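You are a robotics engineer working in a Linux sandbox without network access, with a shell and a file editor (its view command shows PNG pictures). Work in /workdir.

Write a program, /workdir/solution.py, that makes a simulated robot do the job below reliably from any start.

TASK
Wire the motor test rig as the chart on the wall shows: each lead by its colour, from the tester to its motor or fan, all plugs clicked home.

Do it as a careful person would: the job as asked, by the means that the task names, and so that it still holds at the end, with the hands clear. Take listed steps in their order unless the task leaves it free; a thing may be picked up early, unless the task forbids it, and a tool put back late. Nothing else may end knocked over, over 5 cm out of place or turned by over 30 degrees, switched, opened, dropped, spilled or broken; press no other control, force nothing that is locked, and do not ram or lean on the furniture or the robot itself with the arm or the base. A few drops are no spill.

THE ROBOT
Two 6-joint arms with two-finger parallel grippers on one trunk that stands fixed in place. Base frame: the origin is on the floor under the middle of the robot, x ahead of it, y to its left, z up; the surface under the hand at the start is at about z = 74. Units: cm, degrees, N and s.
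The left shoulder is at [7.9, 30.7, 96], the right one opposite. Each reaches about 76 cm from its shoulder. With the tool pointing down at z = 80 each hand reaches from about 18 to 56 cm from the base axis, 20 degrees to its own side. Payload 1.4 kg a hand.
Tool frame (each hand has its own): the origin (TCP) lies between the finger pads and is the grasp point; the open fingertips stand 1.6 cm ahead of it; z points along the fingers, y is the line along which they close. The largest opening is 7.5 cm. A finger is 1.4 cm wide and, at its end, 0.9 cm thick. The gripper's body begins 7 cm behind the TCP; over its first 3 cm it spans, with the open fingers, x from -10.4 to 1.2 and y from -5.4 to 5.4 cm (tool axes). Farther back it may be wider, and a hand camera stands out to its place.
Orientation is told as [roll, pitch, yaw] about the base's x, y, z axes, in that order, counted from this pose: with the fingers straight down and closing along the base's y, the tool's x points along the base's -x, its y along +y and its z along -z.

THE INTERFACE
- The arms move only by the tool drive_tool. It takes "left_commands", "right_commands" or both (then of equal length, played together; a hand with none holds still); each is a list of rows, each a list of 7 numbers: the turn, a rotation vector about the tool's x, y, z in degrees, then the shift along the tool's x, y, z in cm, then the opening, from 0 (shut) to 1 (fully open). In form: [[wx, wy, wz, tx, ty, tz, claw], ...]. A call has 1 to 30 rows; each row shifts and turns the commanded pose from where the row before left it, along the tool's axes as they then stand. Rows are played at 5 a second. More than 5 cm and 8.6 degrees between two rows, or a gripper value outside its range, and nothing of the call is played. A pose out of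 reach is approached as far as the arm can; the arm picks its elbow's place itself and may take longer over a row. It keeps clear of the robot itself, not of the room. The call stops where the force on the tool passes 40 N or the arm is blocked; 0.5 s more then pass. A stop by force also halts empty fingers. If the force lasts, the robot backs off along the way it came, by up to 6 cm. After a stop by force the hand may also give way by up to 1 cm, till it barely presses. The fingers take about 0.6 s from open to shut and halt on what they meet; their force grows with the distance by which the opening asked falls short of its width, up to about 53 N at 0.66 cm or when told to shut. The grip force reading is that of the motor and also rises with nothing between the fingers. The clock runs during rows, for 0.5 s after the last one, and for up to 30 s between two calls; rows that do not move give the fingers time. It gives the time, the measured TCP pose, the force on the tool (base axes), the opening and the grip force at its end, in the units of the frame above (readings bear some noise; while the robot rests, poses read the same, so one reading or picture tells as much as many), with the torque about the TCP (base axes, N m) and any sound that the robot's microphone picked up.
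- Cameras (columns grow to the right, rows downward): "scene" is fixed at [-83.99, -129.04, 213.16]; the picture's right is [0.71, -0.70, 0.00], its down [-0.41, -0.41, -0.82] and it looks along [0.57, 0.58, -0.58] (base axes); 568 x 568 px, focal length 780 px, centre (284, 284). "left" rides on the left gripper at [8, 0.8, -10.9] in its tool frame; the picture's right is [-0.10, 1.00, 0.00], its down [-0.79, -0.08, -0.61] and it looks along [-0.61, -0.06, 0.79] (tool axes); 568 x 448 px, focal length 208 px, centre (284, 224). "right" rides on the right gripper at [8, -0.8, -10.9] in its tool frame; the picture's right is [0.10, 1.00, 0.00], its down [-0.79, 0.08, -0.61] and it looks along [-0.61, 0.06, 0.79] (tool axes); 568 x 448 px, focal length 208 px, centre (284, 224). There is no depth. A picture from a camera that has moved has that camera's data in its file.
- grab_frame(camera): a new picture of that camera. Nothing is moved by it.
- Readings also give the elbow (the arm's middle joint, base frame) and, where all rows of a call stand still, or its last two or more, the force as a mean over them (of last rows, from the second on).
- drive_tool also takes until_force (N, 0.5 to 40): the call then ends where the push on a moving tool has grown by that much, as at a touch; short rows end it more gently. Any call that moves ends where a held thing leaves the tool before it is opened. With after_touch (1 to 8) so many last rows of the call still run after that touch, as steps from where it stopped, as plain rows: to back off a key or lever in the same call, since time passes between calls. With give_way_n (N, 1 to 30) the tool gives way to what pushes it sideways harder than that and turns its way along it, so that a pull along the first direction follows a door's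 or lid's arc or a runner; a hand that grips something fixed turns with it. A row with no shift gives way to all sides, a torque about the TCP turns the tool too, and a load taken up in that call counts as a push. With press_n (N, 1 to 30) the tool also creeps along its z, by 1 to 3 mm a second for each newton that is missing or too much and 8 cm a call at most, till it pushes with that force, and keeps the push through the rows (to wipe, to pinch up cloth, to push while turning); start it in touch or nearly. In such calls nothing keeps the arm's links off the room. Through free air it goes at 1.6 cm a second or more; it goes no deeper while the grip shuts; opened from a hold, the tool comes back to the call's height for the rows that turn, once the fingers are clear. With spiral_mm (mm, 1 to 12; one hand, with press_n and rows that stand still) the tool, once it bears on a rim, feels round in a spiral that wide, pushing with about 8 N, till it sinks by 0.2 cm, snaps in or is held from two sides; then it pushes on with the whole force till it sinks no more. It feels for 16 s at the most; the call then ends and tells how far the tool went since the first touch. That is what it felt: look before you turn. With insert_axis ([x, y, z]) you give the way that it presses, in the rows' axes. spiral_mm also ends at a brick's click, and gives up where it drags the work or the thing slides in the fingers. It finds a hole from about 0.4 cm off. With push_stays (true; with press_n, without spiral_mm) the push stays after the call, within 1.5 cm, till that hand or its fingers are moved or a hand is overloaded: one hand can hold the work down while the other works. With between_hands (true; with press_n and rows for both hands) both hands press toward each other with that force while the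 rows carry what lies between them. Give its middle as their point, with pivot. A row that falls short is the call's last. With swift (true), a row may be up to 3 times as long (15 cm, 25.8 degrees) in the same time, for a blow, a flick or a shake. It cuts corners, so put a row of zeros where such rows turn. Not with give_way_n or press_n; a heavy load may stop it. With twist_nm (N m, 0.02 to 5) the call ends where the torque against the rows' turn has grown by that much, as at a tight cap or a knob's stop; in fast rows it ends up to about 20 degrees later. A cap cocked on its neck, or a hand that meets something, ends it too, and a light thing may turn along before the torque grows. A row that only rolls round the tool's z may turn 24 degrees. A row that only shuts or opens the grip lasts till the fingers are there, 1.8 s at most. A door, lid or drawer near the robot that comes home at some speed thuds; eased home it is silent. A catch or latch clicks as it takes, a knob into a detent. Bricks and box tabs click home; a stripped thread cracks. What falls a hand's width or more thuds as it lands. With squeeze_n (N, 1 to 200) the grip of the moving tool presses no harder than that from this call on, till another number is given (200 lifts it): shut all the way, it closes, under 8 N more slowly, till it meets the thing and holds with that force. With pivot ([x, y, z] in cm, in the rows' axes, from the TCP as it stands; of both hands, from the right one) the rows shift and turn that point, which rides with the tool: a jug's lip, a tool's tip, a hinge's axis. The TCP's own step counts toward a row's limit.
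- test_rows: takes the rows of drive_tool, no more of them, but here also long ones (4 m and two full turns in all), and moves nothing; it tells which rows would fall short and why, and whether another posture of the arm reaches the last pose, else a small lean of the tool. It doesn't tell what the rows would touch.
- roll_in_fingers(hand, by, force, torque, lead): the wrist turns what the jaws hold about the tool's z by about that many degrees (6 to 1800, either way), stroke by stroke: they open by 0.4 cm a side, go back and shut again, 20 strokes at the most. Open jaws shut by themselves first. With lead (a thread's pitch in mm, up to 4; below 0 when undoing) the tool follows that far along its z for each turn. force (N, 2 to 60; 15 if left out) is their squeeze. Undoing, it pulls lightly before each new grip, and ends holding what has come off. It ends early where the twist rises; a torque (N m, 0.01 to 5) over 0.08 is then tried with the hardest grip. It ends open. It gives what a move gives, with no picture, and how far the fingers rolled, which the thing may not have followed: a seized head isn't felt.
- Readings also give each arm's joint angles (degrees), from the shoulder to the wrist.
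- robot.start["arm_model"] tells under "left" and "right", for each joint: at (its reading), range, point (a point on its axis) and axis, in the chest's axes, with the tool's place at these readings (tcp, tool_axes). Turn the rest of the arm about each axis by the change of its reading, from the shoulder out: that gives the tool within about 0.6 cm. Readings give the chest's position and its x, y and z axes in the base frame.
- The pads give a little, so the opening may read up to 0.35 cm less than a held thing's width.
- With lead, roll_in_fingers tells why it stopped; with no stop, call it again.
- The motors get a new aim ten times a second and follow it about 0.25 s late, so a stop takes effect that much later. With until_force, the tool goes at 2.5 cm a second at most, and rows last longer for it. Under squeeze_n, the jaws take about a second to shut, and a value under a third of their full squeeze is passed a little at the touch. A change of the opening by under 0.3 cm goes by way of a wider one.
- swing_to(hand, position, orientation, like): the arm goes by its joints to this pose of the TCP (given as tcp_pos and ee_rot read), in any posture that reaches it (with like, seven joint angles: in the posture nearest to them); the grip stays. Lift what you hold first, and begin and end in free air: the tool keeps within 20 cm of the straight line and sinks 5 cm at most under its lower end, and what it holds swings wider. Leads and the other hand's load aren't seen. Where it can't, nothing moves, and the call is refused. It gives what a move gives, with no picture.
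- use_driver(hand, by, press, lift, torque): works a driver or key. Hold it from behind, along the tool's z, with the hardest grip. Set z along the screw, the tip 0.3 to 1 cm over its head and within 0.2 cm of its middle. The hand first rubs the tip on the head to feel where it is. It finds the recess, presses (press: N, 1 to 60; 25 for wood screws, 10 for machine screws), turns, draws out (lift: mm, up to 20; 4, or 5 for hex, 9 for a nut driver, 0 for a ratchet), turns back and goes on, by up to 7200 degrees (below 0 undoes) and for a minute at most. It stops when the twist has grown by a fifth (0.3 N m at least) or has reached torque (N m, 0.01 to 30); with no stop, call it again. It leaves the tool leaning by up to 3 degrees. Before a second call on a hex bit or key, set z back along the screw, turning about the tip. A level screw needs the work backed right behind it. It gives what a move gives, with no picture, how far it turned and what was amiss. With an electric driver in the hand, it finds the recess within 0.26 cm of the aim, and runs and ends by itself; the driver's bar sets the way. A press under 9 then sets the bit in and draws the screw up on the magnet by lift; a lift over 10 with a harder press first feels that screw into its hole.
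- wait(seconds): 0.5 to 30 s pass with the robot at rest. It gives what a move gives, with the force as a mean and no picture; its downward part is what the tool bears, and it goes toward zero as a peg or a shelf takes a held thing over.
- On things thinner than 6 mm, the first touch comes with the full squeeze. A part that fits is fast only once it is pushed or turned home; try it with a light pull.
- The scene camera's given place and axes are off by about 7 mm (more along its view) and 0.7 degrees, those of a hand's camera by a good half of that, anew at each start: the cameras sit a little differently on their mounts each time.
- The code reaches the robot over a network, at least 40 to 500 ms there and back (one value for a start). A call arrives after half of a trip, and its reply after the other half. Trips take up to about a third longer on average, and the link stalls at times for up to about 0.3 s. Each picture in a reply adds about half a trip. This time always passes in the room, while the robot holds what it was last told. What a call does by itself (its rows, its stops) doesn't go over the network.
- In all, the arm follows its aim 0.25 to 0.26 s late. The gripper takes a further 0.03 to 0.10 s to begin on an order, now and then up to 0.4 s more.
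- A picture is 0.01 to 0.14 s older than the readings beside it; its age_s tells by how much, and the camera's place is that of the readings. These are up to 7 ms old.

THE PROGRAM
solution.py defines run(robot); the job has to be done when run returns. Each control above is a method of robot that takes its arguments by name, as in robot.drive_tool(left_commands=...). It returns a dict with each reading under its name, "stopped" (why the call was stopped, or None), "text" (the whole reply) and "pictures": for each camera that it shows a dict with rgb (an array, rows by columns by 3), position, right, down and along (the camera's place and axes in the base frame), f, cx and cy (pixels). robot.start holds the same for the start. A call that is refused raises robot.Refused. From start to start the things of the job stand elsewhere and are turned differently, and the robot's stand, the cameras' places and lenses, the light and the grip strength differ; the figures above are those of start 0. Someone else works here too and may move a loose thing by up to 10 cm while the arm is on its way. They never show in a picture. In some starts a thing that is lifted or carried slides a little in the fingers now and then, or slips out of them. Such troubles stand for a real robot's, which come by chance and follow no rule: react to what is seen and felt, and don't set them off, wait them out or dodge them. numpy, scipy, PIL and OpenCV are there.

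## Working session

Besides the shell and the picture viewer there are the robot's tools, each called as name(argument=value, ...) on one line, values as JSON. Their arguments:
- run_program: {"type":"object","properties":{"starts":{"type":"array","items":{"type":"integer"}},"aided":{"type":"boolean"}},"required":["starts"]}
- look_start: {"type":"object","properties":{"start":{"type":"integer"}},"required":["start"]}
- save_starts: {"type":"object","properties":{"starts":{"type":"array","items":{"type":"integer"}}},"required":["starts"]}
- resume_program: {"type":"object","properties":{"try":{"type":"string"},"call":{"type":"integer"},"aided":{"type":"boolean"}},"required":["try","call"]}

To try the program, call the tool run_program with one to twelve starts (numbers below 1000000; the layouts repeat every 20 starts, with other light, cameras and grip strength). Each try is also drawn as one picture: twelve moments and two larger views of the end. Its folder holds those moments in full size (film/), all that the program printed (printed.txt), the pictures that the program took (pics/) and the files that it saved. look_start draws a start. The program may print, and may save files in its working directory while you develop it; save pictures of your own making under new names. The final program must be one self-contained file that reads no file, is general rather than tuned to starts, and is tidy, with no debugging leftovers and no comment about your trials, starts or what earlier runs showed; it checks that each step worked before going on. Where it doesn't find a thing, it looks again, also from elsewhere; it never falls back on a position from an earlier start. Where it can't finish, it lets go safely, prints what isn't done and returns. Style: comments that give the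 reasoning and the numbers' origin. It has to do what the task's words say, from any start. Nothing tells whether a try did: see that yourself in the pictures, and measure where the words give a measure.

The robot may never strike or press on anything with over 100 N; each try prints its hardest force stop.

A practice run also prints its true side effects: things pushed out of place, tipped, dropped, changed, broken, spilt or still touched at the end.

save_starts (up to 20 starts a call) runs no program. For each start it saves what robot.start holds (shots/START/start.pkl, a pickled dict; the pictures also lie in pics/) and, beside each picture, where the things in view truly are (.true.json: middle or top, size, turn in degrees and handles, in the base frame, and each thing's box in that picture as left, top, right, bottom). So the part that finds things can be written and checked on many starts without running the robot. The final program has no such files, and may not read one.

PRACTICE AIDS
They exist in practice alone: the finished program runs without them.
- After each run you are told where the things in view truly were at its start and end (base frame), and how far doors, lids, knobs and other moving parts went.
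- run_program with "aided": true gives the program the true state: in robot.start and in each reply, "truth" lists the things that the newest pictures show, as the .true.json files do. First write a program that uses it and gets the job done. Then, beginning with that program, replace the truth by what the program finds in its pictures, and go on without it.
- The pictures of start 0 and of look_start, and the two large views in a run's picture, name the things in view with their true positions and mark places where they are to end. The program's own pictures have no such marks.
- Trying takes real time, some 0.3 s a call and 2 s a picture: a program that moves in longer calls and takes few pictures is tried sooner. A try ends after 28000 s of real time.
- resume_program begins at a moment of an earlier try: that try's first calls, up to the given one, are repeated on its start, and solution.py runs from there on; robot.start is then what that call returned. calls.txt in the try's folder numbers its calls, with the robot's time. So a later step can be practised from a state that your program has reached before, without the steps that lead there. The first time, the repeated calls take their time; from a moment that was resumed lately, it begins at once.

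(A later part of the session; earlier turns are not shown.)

```bash
cd /workdir && wc -l src/* exp7.py && cat mk.sh && cat src/a_vision.py
```

```text
  764 src/a_vision.py
  295 src/b_arm.py
  697 src/c_job.py
   93 src/dev.py
   61 exp7.py
 1910 total
#!/bin/bash
cd /workdir
if [ "$1" = final ]; then cat src/a_vision.py src/b_arm.py src/c_job.py > solution.py; else cat src/a_vision.py src/b_arm.py src/c_job.py src/dev.py $1 > solution.py; fi
python3 -m pyflakes solution.py 2>/dev/null; python3 -c "import solution"
import heapq
import itertools
from collections import Counter, namedtuple
from functools import lru_cache

import cv2
import numpy as np
from scipy import ndimage
from scipy.spatial import ConvexHull
from scipy.spatial.transform import Rotation

# --------------------------------------------------------------------------
# Poses: 4 x 4 matrices, cm and degrees. "Rig frame": the origin is the middle
# of the tester's Z socket, x goes into the sockets, y to the left, z up.
# --------------------------------------------------------------------------


def pose(xyz=(0, 0, 0), roll=0.0, pitch=0.0, yaw=0.0):
    T = np.eye(4)
    T[:3, :3] = Rotation.from_euler("xyz", [roll, pitch, yaw], degrees=True).as_matrix()
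    T[:3, 3] = xyz
    return T


def from_step(step):
    """The pose for a shift (cm) and a rotation vector (degrees)."""
    T = np.eye(4)
    T[:3, :3] = cv2.Rodrigues(np.radians(np.asarray(step[3:], float)))[0]
    T[:3, 3] = step[:3]
    return T


def to_step(T):
    return np.r_[T[:3, 3], Rotation.from_matrix(T[:3, :3]).as_rotvec(degrees=True)]


def inv(T):
    out = np.eye(4)
    out[:3, :3] = T[:3, :3].T
    out[:3, 3] = -T[:3, 3] @ T[:3, :3]
    return out


def apply(T, points):
    return np.asarray(points, float) @ T[:3, :3].T + T[:3, 3]


def shifted(T, xyz):
    return pose(xyz) @ T


def heading(T):
    return np.degrees(np.arctan2(T[1, 0], T[0, 0]))


def level(T):
    return pose(T[:3, 3], yaw=heading(T))


def dip(T):
    """By how many degrees the x axis points down."""
    return -np.degrees(np.arcsin(np.clip(T[2, 0], -1, 1)))


def wrap(degrees):
    return (degrees + 180) % 360 - 180


def jacobian(function, x, h=1e-3):
    at = function(x)
    return at, np.array([(function(x + d) - at) / h for d in np.eye(len(x)) * h]).T


def ramp(value, zero, one):
    return np.clip((value - zero) / (one - zero), 0, 1)


DOWN = pose(pitch=180)  # the tool's axes at ee_rot = [0, 0, 0]

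# --------------------------------------------------------------------------
# The things of the job
# --------------------------------------------------------------------------

CHANNELS = ("X", "Y", "Z", "E", "FAN")  # the chart's rows, from the top
COLOURS = ("red", "green", "blue", "yellow", "white")

# The rig is one rigid unit. All ten sockets lie in its front plane (x = 0) at
# one height; these are their y, and the cap height of the label over each.
SOCKETS = {
    ("tester", "X"): (7.41, 1.60), ("tester", "Y"): (3.70, 1.60), ("tester", "Z"): (0.0, 1.60),
    ("tester", "E"): (-3.70, 1.60), ("tester", "FAN"): (-7.41, 1.06),
    ("load", "X"): (22.24, 1.79), ("load", "Y"): (14.78, 1.79), ("load", "Z"): (-14.76, 1.86),
    ("load", "E"): (-21.31, 1.86), ("load", "FAN"): (-27.87, 1.41),
}
LABEL_Z = 2.26  # the labels' middle over the sockets' middle
MAT_Z = -4.05   # the mat that the leads lie on
RIG_TOP = 3.7   # the top of the tester and of the motors' plates
WALL_X = 18.0   # the wall with the chart; only the scale of the chart's picture depends on it

# A plug, in its own frame (x toward the nose, origin in the body's middle).
BODY = (2.2, 1.6, 1.2)
NOSE = (0.8, 1.1, 0.6)
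BOOT = 0.9      # the black cone behind the body
CABLE = 0.4     # thickness

# The labels' bold sans letters as outlines, in hundredths of their height.
GLYPHS = {
    "X": [[(74, 0), (49, 40), (23, 0), (1, 0), (36, 53), (4, 100), (26, 100), (49, 65), (71, 100),
           (93, 100), (62, 53), (96, 0)]],
    "Y": [[(59, 41), (59, 0), (38, 0), (38, 41), (2, 100), (24, 100), (48, 58), (73, 100), (95, 100)]],
    "Z": [[(85, 0), (4, 0), (4, 15), (58, 84), (10, 84), (10, 100), (82, 100), (82, 85), (28, 16), (85, 16)]],
    "E": [[(10, 0), (10, 100), (88, 100), (88, 84), (31, 84), (31, 59), (84, 59), (84, 43), (31, 43),
           (31, 16), (91, 16), (91, 0)]],
    "FAN": [[(31, 84), (31, 53), (82, 53), (82, 37), (31, 37), (31, 0), (10, 0), (10, 100), (83, 100), (83, 84)],
            [(161, 0), (152, 26), (114, 26), (105, 0), (84, 0), (121, 100), (146, 100), (182, 0)],
            [(133, 85), (119, 41), (148, 41)],
            [(256, 0), (214, 75), (214, 0), (195, 0), (195, 100), (219, 100), (262, 25), (262, 100),
             (281, 100), (281, 0)]],
}

# The right hand's open fingers as its camera sees their outline (tool frame);
# the left hand is its mirror image.
FINGER_OUTLINE = [
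    [(0.65, 6.21, -5.99), (0.61, 3.68, 1.33)],
    [(0.45, 3.75, 1.46), (-0.72, 3.70, 1.28), (-4.30, 3.91, -2.72)],
    [(0.34, -6.20, -6.78), (0.47, -6.11, -4.98), (0.53, -4.47, -1.20), (0.47, -4.02, 1.58)],
    [(0.32, -3.75, 1.67), (-1.01, -3.70, 0.99), (-3.83, -3.84, -2.34)],
]
# A hull round one finger (y counted outward from its pad) and round the palm.
FINGER_HULL = [(0.55, 0, 1.7), (-0.9, 0, 1.5), (0.55, 0.35, 1.7), (-0.9, 0.35, 1.5), (0.6, 2.45, -4.9),
               (1.0, 0, -6.8), (-8.0, 0, -6.8), (1.0, 2.6, -6.8), (-8.0, 2.6, -6.8)]
PALM_HULL = list(itertools.product((-10.4, 1.3), (-5.6, 5.6), (-14.0, -6.4)))
OPENING = 7.5


class Solid:
    """A convex body: its corners, faces and edges."""

    def __init__(self, corners, creased=True):
        self.corners = np.array(corners, float)
        hull = ConvexHull(self.corners)
        self.faces = hull.equations
        self.creased = creased
        self.edges = [(*np.delete(triangle, k), i, j)
                      for i, (triangle, neighbours) in enumerate(zip(hull.simplices, hull.neighbors))
                      for k, j in enumerate(neighbours)
                      if j > i and self.faces[i, :3] @ self.faces[j, :3] < 0.9999]

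    def hides(self, points, eye):
        a = points @ self.faces[:, :3].T + self.faces[:, 3]
        b = self.faces[:, :3] @ eye + self.faces[:, 3]
        t = a / np.where(abs(a - b) < 1e-9, 1e-9, a - b)
        return np.where(a > b, t, 0).max(1).clip(0) < np.where(a < b, t, 1).min(1).clip(None, 1) - 1e-4


def block(x0, x1, width, height):
    return Solid(list(itertools.product((x0, x1), (-width / 2, width / 2), (-height / 2, height / 2))))


def cone(x0, r0, x1, r1):
    return Solid([(x, r * np.cos(a), r * np.sin(a)) for x, r in ((x0, r0), (x1, r1))
                  for a in np.arange(12) * np.pi / 6], creased=False)


HALF = BODY[0] / 2
TIP = HALF + NOSE[0]
LYING_Z = MAT_Z + BODY[2] / 2
# The body's rounded edges draw its outline in, most where it meets its own shadow.
PLUG_PARTS = (block(-HALF + 0.01, HALF - 0.01, BODY[1] - 0.03, BODY[2] - 0.1),
              block(HALF, TIP, NOSE[1], NOSE[2]),
              cone(-HALF, 0.37, -HALF - BOOT, 0.26))
PLUG_CORNERS = np.vstack([part.corners for part in PLUG_PARTS])
PLUG_ROOM = block(-HALF - 0.15, TIP + 0.15, BODY[1] + 0.3, BODY[2] + 0.3)
CABLE_START = cone(-HALF - BOOT, 0.3, -HALF - BOOT - 3, 0.5)  # widens, as the cable may bend

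# --------------------------------------------------------------------------
# Pictures
# --------------------------------------------------------------------------


class View:
    """A hand camera's picture and that camera's pose `cam` in the rig frame."""

    def __init__(self, picture, cam):
        self.rgb = np.asarray(picture["rgb"])
        self.f = picture["f"]
        self.centre = np.array([picture["cx"], picture["cy"]]) - 0.5
        self.cam = cam
        self.grey = self.rgb.astype(np.float32).mean(2)
        # The root evens out the contrast of edges in light and in shade.
        self.even = np.sqrt(self.rgb.astype(np.float32) * 255)
        self.free = np.ones(self.grey.shape, np.uint8)  # 0 where the hand is in the way
        self.located = False
        self._likeness = None

    @property
    def eye(self):
        return self.cam[:3, 3]

    def depth(self, points):
        return (np.asarray(points) - self.eye) @ self.cam[:3, 2]

    def pixels(self, points, cam=None):
        cam = self.cam if cam is None else cam
        c = (np.asarray(points) - cam[:3, 3]) @ cam[:3, :3]
        return c[..., :2] / np.maximum(c[..., 2:], 1e-2) * self.f + self.centre

    def inside(self, uv, margin=2):
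        h, w = self.grey.shape
        return (uv > margin).all(-1) & (uv < (w - 1 - margin, h - 1 - margin)).all(-1)

    def on_plane(self, uv, axis, level, cam=None):
        """Where the rays through these pixels meet the plane point[axis] = level."""
        cam = self.cam if cam is None else cam
        uv = np.asarray(uv, float)
        rays = np.concatenate([(uv - self.centre) / self.f, np.ones(uv.shape[:-1] + (1,))], -1) @ cam[:3, :3].T
        along = rays[..., axis:axis + 1]
        return cam[:3, 3] + rays * (level - cam[axis, 3]) / np.where(abs(along) < 1e-6, 1e-6, along)

    def cover(self, points, margin=2):
        hull = cv2.convexHull(self.pixels(points).round().astype(np.int32))
        cv2.fillConvexPoly(self.free, hull, 0)
        cv2.polylines(self.free, [hull], True, 0, 2 * margin)

    def sample(self, image, uv, how=cv2.INTER_CUBIC):
        uv = np.clip(uv, -1e4, 1e4).astype(np.float32)
        return cv2.remap(image, uv[..., 0], uv[..., 1], how, borderMode=cv2.BORDER_REPLICATE)

    def front_patch(self, middle, shape, pitch):
        """A square-on picture of the rig's front plane, and which of it is seen."""
        y, z = np.meshgrid(middle[1] - (np.arange(shape[1]) - (shape[1] - 1) / 2) * pitch,
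                           middle[2] - (np.arange(shape[0]) - (shape[0] - 1) / 2) * pitch)
        uv = self.pixels(np.stack([0 * y, y, z], -1))
        return self.sample(self.grey, uv), self.inside(uv) & (self.sample(self.free, uv, cv2.INTER_NEAREST) > 0)

    def front_pixel_size(self, middle):
        spans = self.pixels(middle + np.array([[0, 0.1, 0], [0, 0, 0.1]])) - self.pixels(middle)
        return 0.1 / np.sqrt(abs(np.linalg.det(spans)) + 1e-6)

    @property
    def likeness(self):
        """For each lead colour, and for "dark", how much each pixel looks like it (0 to 1).

        Colours go by ratios of channels, which shade leaves alone; the limits lie between
        the leads' dyes and the nearest other thing (the wooden board, the blue-grey mat).
        White and dark go by the brightness against the surroundings."""
        if self._likeness is None:
            rgb = self.rgb.astype(np.float32) + 4
            r, g, b = cv2.split(rgb)
            low, high = rgb.min(2), rgb.max(2)

            def around(a):
                small = cv2.resize(a, None, fx=0.25, fy=0.25, interpolation=cv2.INTER_AREA)
                return cv2.resize(cv2.medianBlur(small.clip(1, 255).astype(np.uint8), 25), a.shape[::-1])

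            self._likeness = {
                "red": ramp(1 - np.maximum(g, b) / r, 0.4, 0.6),
                "green": ramp(1 - np.maximum(r, b) / g, 0.1, 0.25),
                "blue": ramp(1 - np.maximum(r, g) / b, 0.24, 0.4),
                "yellow": ramp(1 - b / np.minimum(r, g), 0.42, 0.65) * ramp(g / r, 0.55, 0.65),
                "white": ramp(low / around(low), 1.15, 1.5) * ramp(low / high, 0.6, 0.7),
                "dark": ramp(high / around(high), 0.75, 0.5),
            }
        return self._likeness


def robust_fit(misses, start, spread, weights, scale, group=1):
    """Least squares with a prior (zero mean, covariance `spread`) in which misses beyond
    `scale` count less and less. Gives the result, its covariance and each miss's weight."""
    x, prior = np.array(start, float), np.linalg.inv(spread)
    trust = np.ones(len(weights))
    for round_ in range(5):
        r, J = jacobian(misses, x)
        if round_:
            trust = np.repeat(1 / (1 + (r.reshape(-1, group) ** 2).sum(1) / scale ** 2), group)
        w = weights * trust
        information = J.T @ (J * w[:, None]) + prior
        x -= np.linalg.solve(information, J.T @ (w * r) + prior @ x)
    return x, np.linalg.inv(information), trust[::group]


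def find_edges(view, ends, reach):
    """For short lines in the picture, the nearest strong edge within `reach` pixels across
    each: a point on it, the line's normal and how clear the edge is (0 to 1)."""
    along = ends[:, 1] - ends[:, 0]
    normal = along[:, ::-1] * [1, -1] / np.linalg.norm(along, axis=1, keepdims=True)
    across = np.arange(-reach - 1, reach + 1.01, 0.5)
    uv = (ends[:, None, None, 0] + np.linspace(0, 1, 5)[:, None, None] * along[:, None, None]
          + across[:, None] * normal[:, None, None])
    profile = view.sample(view.even, uv.reshape(-1, len(across), 2)).reshape(len(ends), 5, -1, 3).mean(1)
    slope = np.linalg.norm(profile[:, 2:] - profile[:, :-2], axis=2)
    across, mid = across[2:-2], slope[:, 1:-1]
    score = ((mid >= slope[:, :-2]) & (mid >= slope[:, 2:])) * np.sqrt(mid) * np.exp(-0.5 * (across / reach) ** 2)
    k, i = score.argmax(1), np.arange(len(ends))
    a, b, c = slope[i, k], slope[i, k + 1], slope[i, k + 2]
    offset = np.clip(across[k] + 0.25 * (a - c) / np.minimum(a - 2 * b + c, -1e-6), -reach, reach)
    clear = b / (b + 8) * (score.max(1) > 0) * view.inside(ends.mean(1))  # 8: a few times the grain
    return ends.mean(1) + normal * offset[:, None], normal, clear


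def split(a, b, count):
    """An edge in `count` pieces, without its ends, where other edges blur in."""
    t = np.linspace(0.08, 0.92, count + 1)[:, None]
    points = np.asarray(a) * (1 - t) + np.asarray(b) * t
    return np.stack([points[:-1], points[1:]], 1)


# --------------------------------------------------------------------------
# Where the camera is: on the hand (by the fingers), to the rig (by the labels)
# --------------------------------------------------------------------------


def find_mount(view, mirror):
    """The camera's true pose in the tool frame from the open fingers' outline, or None.
    Here view.cam is the given pose in the tool frame."""
    given = view.cam
    lines = [np.array(line) * [1, mirror, 1] for line in FINGER_OUTLINE]
    pieces = np.vstack([split(a, b, max(2, int(np.linalg.norm(view.pixels(a) - view.pixels(b)) / 7)))
                        for line in lines for a, b in zip(line, line[1:])])
    middles = pieces.mean(1)
    along = np.diff(view.pixels(pieces), axis=1)[:, 0]
    normal = along[:, ::-1] * [1, -1] / np.linalg.norm(along, axis=1, keepdims=True)
    smooth = cv2.GaussianBlur(view.even.mean(2), (0, 0), 1.2)
    slopes = np.dstack([cv2.Sobel(smooth, -1, 1, 0), cv2.Sobel(smooth, -1, 0, 1)]) / 8
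    # The mount is off by some 4 mm: try shifts up to three times that.
    shifts = np.array(list(itertools.product(np.arange(-1.2, 1.21, 0.08), repeat=3)))
    found = view.sample(slopes, view.pixels(middles - shifts[:, None]), cv2.INTER_LINEAR)
    best = shifts[np.minimum(abs((found * normal).sum(2)), 6).mean(1).argmax()]
    x = np.r_[best @ given[:3, :3], 0, 0, 0]
< truncated lines 341-516 >
..., best shows as a body of this colour with a white
    nose and a black boot, shifted by up to `slack` cm: its misfit (0: perfect, 1: nothing
    there), the pixel that its middle then has, and the pose."""
    middle, per_cm = view.pixels(poses[0][:3, 3]), view.f / max(view.depth(poses[0][:3, 3]), 3)
    zoom = min(1, 7 / per_cm)   # 7 pixels a centimetre are enough
    ring = 0.3 * per_cm * zoom  # a rim round the plug must be free of it
    corners = (view.pixels(np.array([apply(T, PLUG_CORNERS) for T in poses])) - middle) * zoom
    half = int(min(np.abs(corners).max() + ring, 30)) + 2
    size, white, slack = 2 * half + 1, 255 * (colour == "white"), int(np.ceil(slack * per_cm * zoom))
    drawings = []
    for T, points in zip(poses, np.round((((corners + half + 0.5) * 3 - 0.5) * 4).clip(-8000, 8000)).astype(np.int32)):
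        body, nose, boot = map(cv2.convexHull, np.split(points, (8, 16)))
        parts = [(nose, (white, 255, 0, 255)), (body, (255, white, 0, 255)), (boot, (0, 0, 255, 255))]
        fine = np.zeros((3 * size, 3 * size, 4), np.uint8)  # the three colours, and what counts
        cv2.polylines(fine, [body, nose, boot], True, (0, 0, 0, 255), max(1, int(6 * ring)), shift=2)
        for hull, paint in parts[::-1 if apply(inv(T), view.eye)[0] > 0 else 1]:
            cv2.fillConvexPoly(fine, hull, paint, shift=2)
        drawings.append(cv2.resize(fine, (size, size), interpolation=cv2.INTER_AREA))
    drawings = np.float32(drawings).transpose(0, 3, 1, 2) / 255
    model = drawings[:, :3].reshape(len(poses), -1)
    weight = (drawings[:, 3:] * np.float32([1, 0.6, 0.6])[:, None, None]).reshape(len(poses), -1)
    uv = middle + (np.dstack(np.indices((size + 2 * slack,) * 2)[::-1]) - half - slack) / zoom
    patch = np.dstack([view.sample(view.likeness[name], uv, cv2.INTER_LINEAR) for name in (colour, "white", "dark")])
    shown = np.lib.stride_tricks.sliding_window_view(patch, (size, size), (0, 1)).reshape(-1, model.shape[1])
    misfit = 1 + (shown ** 2 @ weight.T - 2 * (shown @ (weight * model).T)) / (weight * model ** 2).sum(1)
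    row, column, best = np.unravel_index(misfit.argmin(), (2 * slack + 1, 2 * slack + 1, len(poses)))
    return float(misfit.min()), middle + (np.array([column, row]) - slack) / zoom, poses[best]


class Plug:
    """A plug as seen: its colour, pose and how well it matched (good from about 0.2 up)."""

    def __init__(self, colour, T, score):
        self.colour, self.T, self.score = colour, T, score

    @property
    def place(self):
        return self.T[:3, 3]

    @property
    def on_side(self):
        return abs(self.T[2, 1]) > abs(self.T[2, 2])


# Roll and pitch in which a plug is looked for: flat or on its side, else propped up by a cable.
LYING = ((0, 0), (90, 0))
PROPPED = ((0, 20), (90, 20), (0, -15), (45, 20), (-45, 20), (0, 45), (90, 45))
CLEAR_DIP = 6.0  # a picture tells a plug's dip to some 3 degrees; twice that is surely there


def match_plug(view, colour, uv, roll, pitch):
    """The plug that best fits the picture near this pixel, resting on the mat in about this attitude."""
    height = MAT_Z - apply(pose(roll=roll, pitch=pitch), PLUG_CORNERS)[:, 2].min()
    place = view.on_plane(uv, 2, height)
    misfit, uv, T = colour_match(view, colour, [pose(place, roll, pitch, yaw) for yaw in range(0, 360, 15)], 0.8)
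    T = shifted(T, view.on_plane(uv, 2, height) - place)
    if misfit > 0.7:
        return Plug(colour, T, -misfit)
    turns = (12, 12, 12) if (roll, pitch) in PROPPED else (3, 12, 3) if roll else (3, 3, 12)
    T, fit = fit_plug(view, T, (0.6, 0.6, 0.6, *turns))
    return Plug(colour, T, fit - colour_match(view, colour, [T])[0])


def find_plugs(view, colour, count=2, near=None):
    """The plugs of this colour that lie on the bench, the clearest first. `count` are expected;
    with `near`, within 2.5 cm of that place."""
    ground = view.on_plane(np.dstack(np.indices(view.grey.shape)[::-1]), 2, LYING_Z)
    depth = view.depth(ground)
    bench = (depth > 3) & (depth < 55) & (ground[..., 0] < 0.5) & (ground[..., 0] > -45) & (view.free > 0)
    # Plugs are where the colour is thicker than a cable (radius 0.2) can be.
    blob = ((view.likeness[colour] > 0.5) & bench).astype(np.uint8)
    radius = cv2.distanceTransform(blob, cv2.DIST_L2, 5) * depth / view.f
    cores, number = ndimage.label(radius > 0.42)
    found = []
    for core in (cores == k for k in range(1, number + 1)):
        place = np.average(ground[core], 0, radius[core] ** 4)
        if radius[core].max() < 1.8 and (near is None or np.linalg.norm((place - near)[:2]) < 2.5):
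            uv = view.pixels(place)
            found.append((max((match_plug(view, colour, uv, *attitude) for attitude in LYING), key=score), uv))
    plugs = []
    for rank, (plug, uv) in enumerate(sorted(found, key=lambda pair: -pair[0].score)):
        if rank < count and -0.8 < plug.score < 0.35 and np.linalg.norm(plug.place - view.eye) < 28:
            propped = max((match_plug(view, colour, uv, *attitude) for attitude in PROPPED), key=score)
            plug = propped if propped.score > plug.score + 0.06 else plug
        if plug.score > 0 and view.inside(view.pixels(plug.place), 6):
            plugs.append(plug)
    return distinct(plugs, 1.4)


def score(plug):
    return plug.score


def distinct(plugs, apart):
    """The plugs by falling score, without those that repeat a better one."""
    plugs = sorted(plugs, key=score, reverse=True)
    return [plug for k, plug in enumerate(plugs)
            if all(np.linalg.norm(plug.place - better.place) > apart for better in plugs[:k])]


def follow_plug(view, plug, spread):
    """A plug that was seen a moment ago, in a new view; None if it is gone. In the hand's
    shadow white looks like any grey, so that plug is known by its edges alone."""
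    _, uv, _ = colour_match(view, plug.colour, [plug.T], 0.6)
    ray = np.r_[(uv - view.centre) / view.f, 1]
    centred = shifted(plug.T, apply(view.cam, ray * view.depth(plug.place)) - plug.place)
    T, fit = max((fit_plug(view, plug.T, spread, to_step(inv(plug.T) @ start)) for start in (plug.T, centred)),
                 key=lambda result: result[1])
    coloured = plug.colour == "white" or colour_share(view, plug.colour, T) > 0.25
    return Plug(plug.colour, T, fit) if fit > 0.3 and coloured else None


def triangulate(plug, sightings):
    """The plug, moved to where the lines of sight (eye, place) meet. One picture tells the line
    to 0.8 mm, but the distance only to 4 mm, as bright plugs look larger and dark ones smaller.
    That the plug rests on the mat, or a little over it, settles what the lines leave open."""
    resting = MAT_Z - (PLUG_CORNERS @ plug.T[2, :3]).min() if abs(dip(plug.T)) > CLEAR_DIP else MAT_Z + BODY[2 - plug.on_side] / 2
    weights, places = [np.diag([0, 0, 1 / 0.2 ** 2])], [(0, 0, resting)]
    for eye, place in sightings:
        along = (place - eye) / np.linalg.norm(place - eye)
        weights.append((np.eye(3) - np.outer(along, along)) / 0.08 ** 2)
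        places.append(place)
    place = np.linalg.solve(sum(weights), np.einsum("nij,nj->i", weights, places))
    return Plug(plug.colour, shifted(plug.T, place - plug.place), plug.score)


def colour_share(view, colour, T):
    """How much of the body's outline at pose T is filled with this colour."""
    inner = np.array(list(itertools.product(np.linspace(-0.42, 0.42, 5), repeat=3))) * BODY
    return view.sample(view.likeness[colour], view.pixels(apply(T, inner))[None], cv2.INTER_LINEAR).mean()


# --------------------------------------------------------------------------
# Cables
# --------------------------------------------------------------------------


class Bench:
    """The bench from above, each place from the nearest view: where each lead's cable shows."""

    PITCH = 0.1
    PLACES = np.stack(np.meshgrid(np.arange(-30, -0.5, PITCH), np.arange(-46, 48, PITCH), MAT_Z + CABLE / 2,
                                  indexing="ij"), -1)[:, :, 0]
    # A thin cable blurs with the mat, but the way in which it shifts the mat's colour stays.
    # These are its angles in the plane of (red - green, yellow - blue).
    HUES = {"red": (-20, 45), "yellow": (50, 105), "green": (120, 190), "blue": (210, 285)}

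    def __init__(self, views, plugs, older=None):
        """What these views don't show is kept from the `older` map."""
        self.views, self.plugs = views, plugs
        self.masks = {colour: older.masks[colour].copy() if older else np.zeros(self.PLACES.shape[:2], np.uint8)
                      for colour in COLOURS}
        nearest = np.full(self.PLACES.shape[:2], 45.0)  # farther off, a cable is under two pixels wide
        for view in views:
            uv, distance = view.pixels(self.PLACES), np.linalg.norm(self.PLACES - view.eye, axis=2)
            better = (distance < nearest) & view.inside(uv) & (view.sample(view.free, uv, cv2.INTER_NEAREST) > 0)
            nearest[better] = distance[better]
            rgb = view.sample(view.rgb, uv, cv2.INTER_LINEAR)
            r, g, b = cv2.split(np.log((rgb + 8.0) / (cv2.medianBlur(rgb, 39) + 8.0)))  # 39: over twice a plug
            shift = r - g + 1j * ((r + g) / 2 - b)
            strength = {colour: abs(shift) * ((np.angle(shift, deg=True) - low) % 360 < high - low)
                        for colour, (low, high) in self.HUES.items()}
            strength["white"] = 1.7 * np.min([r, g, b], 0)
            for plug in plugs:
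                for colour, part in ((plug.colour, PLUG_ROOM), ("white", PLUG_PARTS[1])):
                    outline = view.on_plane(view.pixels(apply(plug.T, part.corners)), 2, MAT_Z + CABLE / 2)
                    hull = cv2.convexHull(np.array(self.cells(outline)[::-1], np.int32).T.copy())
                    cv2.fillConvexPoly(strength[colour], hull, 0)
                    cv2.polylines(strength[colour], [hull], True, 0, 4)
            for colour, s in strength.items():  # half the peak is where a blurred line truly ends
                self.masks[colour][better] = ((s > 0.22) & (s > 0.45 * cv2.dilate(s, np.ones((7, 7)))))[better]
        self.fresh = nearest < 45
        self.seen = self.fresh | (older.seen if older else False)

    def cells(self, points):
        cells = np.round((points - self.PLACES[0, 0])[:, :2] / self.PITCH).astype(int)
        return tuple(cells.clip(0, np.subtract(self.PLACES.shape[:2], 1)).T)

    def taken(self, points, colours=COLOURS):
        """The share of these places on the bench that leads of these colours take up."""
        return np.max([self.masks[colour][self.cells(points)] for colour in colours], 0).mean()

    def hanging(self, points, colours):
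        """The same for places in the air, by the nearest view that shows most of them."""
        for view in sorted(self.views, key=lambda view: np.linalg.norm(view.eye - points.mean(0))):
            uv = view.pixels(points)[None]
            seen = view.inside(uv) & (view.sample(view.free, uv, cv2.INTER_NEAREST) > 0)
            if colours and seen.mean() > 0.7:
                return np.max([view.sample(view.likeness[c], uv, cv2.INTER_LINEAR) > 0.3 for c in colours], 0)[seen].mean()
        return 0.0

    def pieces(self, colour):
        """The parts of a lead's cable that were just seen, without specks."""
        labels, count = ndimage.label(self.masks[colour] & self.fresh, np.ones((3, 3)))
        sizes = np.bincount(labels.ravel()) * self.PITCH ** 2
        return [(labels == k).astype(np.uint8) for k in range(1, count + 1) if sizes[k] > 0.6]

    def stacked(self):
        """(upper, lower) for leads that cross: the upper one shows in a break of the lower."""
        disc = cv2.getStructuringElement(cv2.MORPH_ELLIPSE, (2 * round(1.1 / self.PITCH) + 1,) * 2)
        pieces, shown = {colour: self.pieces(colour) for colour in COLOURS}, Counter()
        for lower in COLOURS:
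            breaks = sum(cv2.dilate(piece, disc) for piece in pieces[lower]) > 1
            for upper in set(COLOURS) - {lower}:
                shown[upper, lower] = np.sum(breaks * sum(pieces[upper])) * self.PITCH ** 2
        return {pair for pair, size in shown.items() if size > 0.15 + shown[pair[::-1]]}

    def cable(self, colour):
        """Poses along a lead's cable, a centimetre apart, with x along it and toward the rig."""
        points = self.PLACES[sum(self.pieces(colour), 0 * self.masks[colour]) > 0]
        found = []
        for point in points[::7]:
            near = points[np.linalg.norm(points - point, axis=1) < 1.3]
            (across, along), axes = np.linalg.eigh(np.cov(near[:, :2].T) if len(near) > 5 else np.eye(2))
            middle = near.mean(0)
            if across < 0.05 and along > 0.4 and all(np.linalg.norm(middle - T[:3, 3]) > 1 for T in found):
                found.append(pose(middle, yaw=np.degrees(np.arctan(axes[1, 1] / (axes[0, 1] or 1e-9)))))
        return found


# --------------------------------------------------------------------------
# The chart
# --------------------------------------------------------------------------


def read_chart(view):
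    """The lead colour of each of the chart's rows, or None.

    Each row has a level bar in its lead's colour, with a caption over it, from the tester's
    socket to the load of the same name. The four dyed bars are found by colour. The white one
    fills the gap that they leave in the even spacing; with no gap it is the last if a caption
    stands under the lowest dyed bar, else the first."""
    step = 0.15
    y, z = np.meshgrid(np.arange(40, -40, -step), np.arange(42, -8, -step))
    uv = view.pixels(np.stack([0 * y + WALL_X, y, z], -1))
    seen = view.inside(uv) & (view.on_plane(uv, 0, 0.0)[..., 2] > RIG_TOP)  # lower rays show the rig
    dyed = [colour for colour in COLOURS if colour != "white"]
    bars = np.array([cv2.blur(view.sample(view.likeness[colour], uv, cv2.INTER_LINEAR) * seen, (7, 3))
                     for colour in dyed])
    columns = np.flatnonzero((bars.max(1) > 0.25).all(0))
    if len(columns) * step < 8:  # less might miss the captions
        return None
    rows = bars.argmax(1)[:, columns]
    middle = np.median(rows, 1)
    gaps = np.diff(np.sort(middle))
    spacing = np.median(gaps)
    if not 2 < spacing * step < 7 or abs(gaps / spacing - np.round(gaps / spacing)).max() > 0.25:
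        return None
    slots = np.round((middle - middle.min()) / spacing).astype(int)
    if slots.max() == 3:
        strokes = cv2.blur(abs(cv2.Sobel(view.sample(view.grey, uv), -1, 1, 0)), (1, 5))
        lettering = strokes[(rows + round(0.55 * spacing)).clip(0, len(z) - 1), columns].mean(1)
        share = lettering[slots == 3][0] / np.median(lettering[slots < 3])
        if 0.35 < share < 0.55:
            return None
        slots += share < 0.5
    if slots.max() > 4 or len(set(slots)) < 4:
        return None
    named = dict(zip(slots, dyed))
    return {channel: named.get(slot, "white") for slot, channel in enumerate(CHANNELS)}
```

```bash
cd /workdir && cat src/b_arm.py
```

```text
# --------------------------------------------------------------------------
# The arms
# --------------------------------------------------------------------------


class Chain:
    """An arm's six joints, from robot.start["arm_model"]."""

    def __init__(self, model, chest):
        self.used = [k for k, axis in enumerate(model["axis"]) if any(axis)]
        self.at, self.limits, axes, self.points = (np.array(model[key], float)[self.used]
                                                   for key in ("at", "range", "axis", "point"))
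        self.axes = axes / np.linalg.norm(axes, axis=1, keepdims=True)
        self.chest = chest
        self.tool = pose(model["tcp"])
        self.tool[:3, :3] = Rotation.from_matrix(np.array(model["tool_axes"]).T).as_matrix()

    def forward(self, angles):
        """The tool's pose, and how it shifts and turns for a degree of each joint."""
        T, axes, points = self.chest, [], []
        for axis, point, turn in zip(self.axes, self.points, angles - self.at):
            axes.append(T[:3, :3] @ axis)
            points.append(apply(T, point))
            step = from_step(np.r_[0, 0, 0, axis * turn])
            step[:3, 3] = point - step[:3, :3] @ point
            T = T @ step
        T = T @ self.tool
        return T, np.hstack([np.radians(np.cross(axes, T[:3, 3] - np.array(points))), axes]).T

    def inverse(self, T, angles=None):
        """The joint angles that come closest to T, and the miss that is left. The search starts
        at `angles`, or in the usual posture: turned toward T, elbow up, wrist straight."""
        if angles is None:
            dx, dy, _ = T[:3, 3] - apply(self.chest, self.points[0])
            toward = np.degrees(np.arctan2(dy, dx))
            angles = np.array([toward, 30, 110, 20, 90, wrap(toward - heading(T @ pose(yaw=90)) + 90)])
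        for _ in range(30):
            now, J = self.forward(angles)
            miss = np.r_[T[:3, 3] - now[:3, 3], to_step(T @ inv(now))[3:]]
            if np.abs(miss).max() < 1e-5:
                break
            step = np.linalg.solve(J.T @ J + 1e-4 * np.eye(6), J.T @ miss)
            angles = angles + step * min(1, 15 / np.abs(step).max())
        return angles, np.linalg.norm(miss)


class Estimate:
    """A Kalman filter for what stands between the readings and the rig: the rig's place
    (x, y, z, yaw in the base frame) and, for each arm, the six joints' zero errors and a
    remainder at the tool (sag, play) that holds only near where it was seen."""

    RIG, RIG_SPREAD = (50.0, 0.0, 78.0, 0.0), (6.0, 6.0, 0.3, 8.0)  # just ahead, on the bench
    JOINT_SPREAD = (1.0, 1.5, 1.5, 3.0, 2.0, 3.0)  # adds up to the "2 to 6 degrees" at the tool
    LOCAL_SPREAD = np.array([0.15] * 3 + [0.35] * 3)
    LOCAL_RANGE = 25.0  # cm (or twice as many degrees) of travel in which the remainder changes

    def __init__(self):
        self.x = np.r_[self.RIG, np.zeros(24)]
        self.P = np.diag(np.r_[self.RIG_SPREAD, np.tile(np.r_[self.JOINT_SPREAD, self.LOCAL_SPREAD], 2)] ** 2)

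    @staticmethod
    def joints(arm):
        return slice(4 + 12 * arm.index, 10 + 12 * arm.index)

    @staticmethod
    def local(arm):
        return slice(10 + 12 * arm.index, 16 + 12 * arm.index)

    @property
    def rig(self):
        return pose(self.x[:3], yaw=self.x[3])

    def tool(self, arm, angles, x=None):
        """The true tool pose in the rig frame when the joints read `angles`."""
        x = self.x if x is None else x
        return (inv(pose(x[:3], yaw=x[3])) @ arm.chain.forward(angles + x[self.joints(arm)])[0]
                @ from_step(x[self.local(arm)]))

    def angles(self, arm, tool):
        """The joint readings at which the tool truly has this pose, and the miss."""
        angles, miss = arm.chain.inverse(self.rig @ tool @ inv(from_step(self.x[self.local(arm)])))
        return angles - self.x[self.joints(arm)], miss

    def forget(self, arm, travel):
        keep, part = np.exp(-travel / self.LOCAL_RANGE), self.local(arm)
        self.x[part] *= keep
        self.P[part] *= keep
        self.P[:, part] *= keep
        self.P[part, part] += np.diag(self.LOCAL_SPREAD ** 2) * (1 - keep ** 2)

    def learn(self, arm, angles, view, filled, starts):
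        """Locates the view and takes that in. Tells whether it worked."""
        expected = view.cam
        _, J = jacobian(lambda x: to_step(inv(expected) @ self.tool(arm, angles, x) @ arm.mount), self.x)
        spread = J @ self.P @ J.T
        doubt = np.sqrt(np.trace(spread[:3, :3])) + 0.4 * np.sqrt(np.trace(spread[3:, 3:]))  # cm at the rig
        best = None
        for start in starts:
            view.cam = expected
            result = locate(view, spread, float(np.clip(2 * doubt, 1.0, 7.0)), filled, J[:, :4] @ start)
            if result and (best is None or result[2] > best[2]):
                best = result
                if best[2] >= 10:
                    break
        view.located = best is not None and best[2] >= (6 if doubt > 2 else 3)
        view.cam = expected
        if view.located:
            step, left, _ = best
            view.cam = expected @ from_step(step)
            gain = self.P @ J.T @ np.linalg.inv(spread)
            change = gain @ step
            for _ in range(3):  # the first corrections are too large for one linear step
                change += gain @ (step - to_step(inv(expected) @ self.tool(arm, angles, self.x + change) @ arm.mount))
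            self.x = self.x + change
            self.P = self.P - gain @ (spread - left) @ gain.T
        return view.located


class Setback(Exception):
    """A step didn't work; the job goes on from a new look."""


class Arm:
    """One arm with its camera. Poses are true poses in the rig frame unless named "read"."""

    YIELD = np.array([0.72] * 3 + [5.7] * 3)  # degrees per N m: the wrist's motors are much the softer

    def __init__(self, robot, side, estimate):
        self.robot, self.side, self.estimate = robot, side, estimate
        self.index, self.outward = (0, 1) if side == "left" else (1, -1)
        start = robot.start
        chest = pose(start["chest position"])
        chest[:3, :3] = Rotation.from_matrix(np.array(start["chest axes"]).T).as_matrix()
        self.chain = Chain(start["arm_model"][side], chest)
        self.heard = Counter()
        self.take(start)
        self.command = self.seen_from = self.read
        self.claw = 1.0
        self.given_mount = self.mount = inv(self.read) @ self.camera_of(start["pictures"][side])
        self.calibrated = self.adrift = False

    @staticmethod
    def camera_of(picture):
        T = pose(picture["position"])
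        T[:3, :3] = Rotation.from_matrix(np.array([picture[key] for key in ("right", "down", "along")]).T).as_matrix()
        return T

    def listen(self, reply):
        """Counts a latch taking ("snap") and one being pulled open ("pop")."""
        self.heard.update(word for word in ("snap", "pop") if word in str(reply.get("heard")))
        return reply

    def take(self, reply):
        self.listen(reply)
        self.width = reply[self.side + "_width"]
        self.bearing = reply[self.side + "_wrist_force"][2]  # N upward; friction alone gives up to 5
        self.posture = reply[self.side + "_joint angles"]
        self.angles = np.array(self.posture, float)[self.chain.used]
        self.set_read(pose(reply[self.side + "_tcp_pos"], *reply[self.side + "_ee_rot"]) @ DOWN)

    def set_read(self, read):
        self.read = read
        self.angles, _ = self.chain.inverse(read, self.angles)  # finer than the joints' own readings

    @property
    def tool(self):
        return self.estimate.tool(self, self.angles)

    def read_for(self, tool):
        angles, miss = self.estimate.angles(self, tool)
        return self.chain.forward(angles)[0] if miss < 0.01 else self.estimate.rig @ tool

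    def strain(self, *tools):
        """0 for poses well within reach, up to 1 near a joint's limit or with the arm
        stretched (where the hand can't be steered finely), and infinite beyond."""
        worst = 0
        for tool in tools:
            angles, miss = self.estimate.angles(self, tool)
            room = np.minimum(angles - self.chain.limits[:, 0], self.chain.limits[:, 1] - angles)
            room[2] = min(room[2], angles[2] - 35)  # under 35 degrees the elbow is nearly straight
            if miss > 0.01 or room.min() < 3:
                return np.inf
            worst = max(worst, ramp(room.min(), 18, 3))
        return worst

    def rows(self, goals, step, turn):
        """Rows from the commanded pose along straight lines through these read poses."""
        rows, start = [], self.command
        for goal in goals:
            rotation, shift = to_step(inv(start) @ goal)[3:], goal[:3, 3] - start[:3, 3]
            count = int(max(1, np.ceil(np.linalg.norm(shift) / step), np.ceil(np.linalg.norm(rotation) / turn)))
            for _ in range(count):
                row = np.r_[shift / count @ start[:3, :3], rotation / count]
                rows.append([*row[3:].tolist(), *row[:3].tolist(), self.claw])
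                start = start @ from_step(row)
        return rows

    def can_go(self, *goals):
        """Whether the arm gets through these poses without meeting the robot or a limit."""
        rows = self.rows([self.read_for(goal) for goal in goals], 30, 60)
        reply = self.listen(self.robot.test_rows(**{self.side + "_commands": rows}))
        return "fall short" not in reply["text"]

    def drive(self, rows, **options):
        """Plays rows and keeps track of the commanded pose. Tells whether all went through."""
        for first in range(0, len(rows), 30):
            part = rows[first:first + 30]
            reply = self.robot.drive_tool(**{self.side + "_commands": part}, **options)
            self.take(reply)
            for row in part:
                self.command = self.command @ from_step(row[3:6] + row[:3])
            if reply["stopped"] or "out of reach" in reply["text"] or "measured one" in reply["text"]:
                self.command, self.adrift = self.read, True
                return False
        return True

    def go_read(self, *goals, step=3.0, turn=6.0, **options):
        return self.drive(self.rows(goals, step, turn), **options)

    def go(self, *goals, **options):
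        return self.go_read(*map(self.read_for, goals), **options)

    def station(self, place):
        """Goes to a place (x, y, z, lean) in free air, given in the base frame for the left arm;
        the right one mirrors it. After a stop the commanded pose is only roughly known, and a
        move by the joints sets it anew."""
        x, y, z, lean = place
        goal = pose((x, y * self.outward, z), pitch=-lean) @ DOWN
        if self.go_read(goal, step=4.0, turn=8.0) and self.adrift:
            try:
                self.take(self.robot.swing_to(hand=self.side, position=goal[:3, 3].tolist(), orientation=[0, -lean, 0],
                                              like=self.posture))
                self.adrift = False
            except self.robot.Refused:
                pass

    def nudge(self, goal, **options):
        """Moves the command by what the tool is short of the goal, which makes up for friction."""
        return self.go_read(self.command @ inv(self.read) @ self.read_for(goal), step=1.0, **options)

    def grip(self, opening):
        self.claw = opening / OPENING
        self.drive([[0, 0, 0, 0, 0, 0, self.claw]])

    def braced(self, tool, point, force):
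        """The read pose to ask for so that the tool stays at `tool` while it pushes toward the
        sockets with `force` at `point`: each joint is asked beyond by as much as it will yield."""
        angles, _ = self.estimate.angles(self, tool)
        _, J = self.chain.forward(angles)
        turn = self.estimate.rig[:3, :3]
        push, lever = turn[:, 0] * force, turn @ (point - tool[:3, 3])
        torques = (np.degrees(J[:3].T @ push) + J[3:].T @ np.cross(lever, push)) / 100  # N m
        return self.chain.forward(angles + self.YIELD * torques)[0]

    def press(self, way, home, point):
        """Slides through the poses `way`, then pushes toward `home` ever harder, till a latch is
        heard (it takes 6 to 14 N) or the hand tips, as it does on a flat face. Tells whether it was."""
        lag, before = self.command @ inv(self.read), self.heard["snap"]
        going = self.go_read(*(lag @ self.read_for(T) for T in way), step=0.15)
        for force in (3, 6, 10, 14, 18):
            if going and self.heard["snap"] == before and np.linalg.norm(to_step(inv(home) @ self.tool)[3:]) < 3:
                going = self.go_read(lag @ self.braced(home, point, force), step=0.3, turn=1.0)
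        self.go_read(lag @ self.read_for(home), step=0.6, turn=2.0)
        return self.heard["snap"] > before

    def picture(self):
        return self.listen(self.robot.grab_frame(camera=self.side))["pictures"][self.side]

    def calibrate(self):
        """Finds the camera's true mount from the fully open fingers."""
        self.take(self.robot.wait(seconds=0.5))
        picture = self.picture()
        self.given_mount = inv(self.read) @ self.camera_of(picture)
        mount = find_mount(View(picture, self.given_mount), -self.outward)
        self.calibrated = mount is not None
        self.mount = mount if self.calibrated else self.given_mount

    def look(self, filled=(), held=None, starts=((0, 0, 0, 0),)):
        """A new view, located by the rig's labels where they show."""
        picture = self.picture()
        self.set_read(self.camera_of(picture) @ inv(self.given_mount))
        moved = to_step(inv(self.seen_from) @ self.read)
        self.estimate.forget(self, 0.5 + np.linalg.norm(moved[:3]) + np.linalg.norm(moved[3:]) / 2)
        self.seen_from = self.read
        tool = self.tool
        view = View(picture, tool @ self.mount)
        for side in (1, -1):
            view.cover(apply(tool, (np.array(FINGER_HULL) + (0, self.width / 2, 0)) * (1, side, 1)))
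        view.cover(apply(tool, PALM_HULL))
        if held is not None:
            view.cover(apply(tool @ held, PLUG_CORNERS))
        self.estimate.learn(self, self.angles, view, filled, starts)
        return view
```

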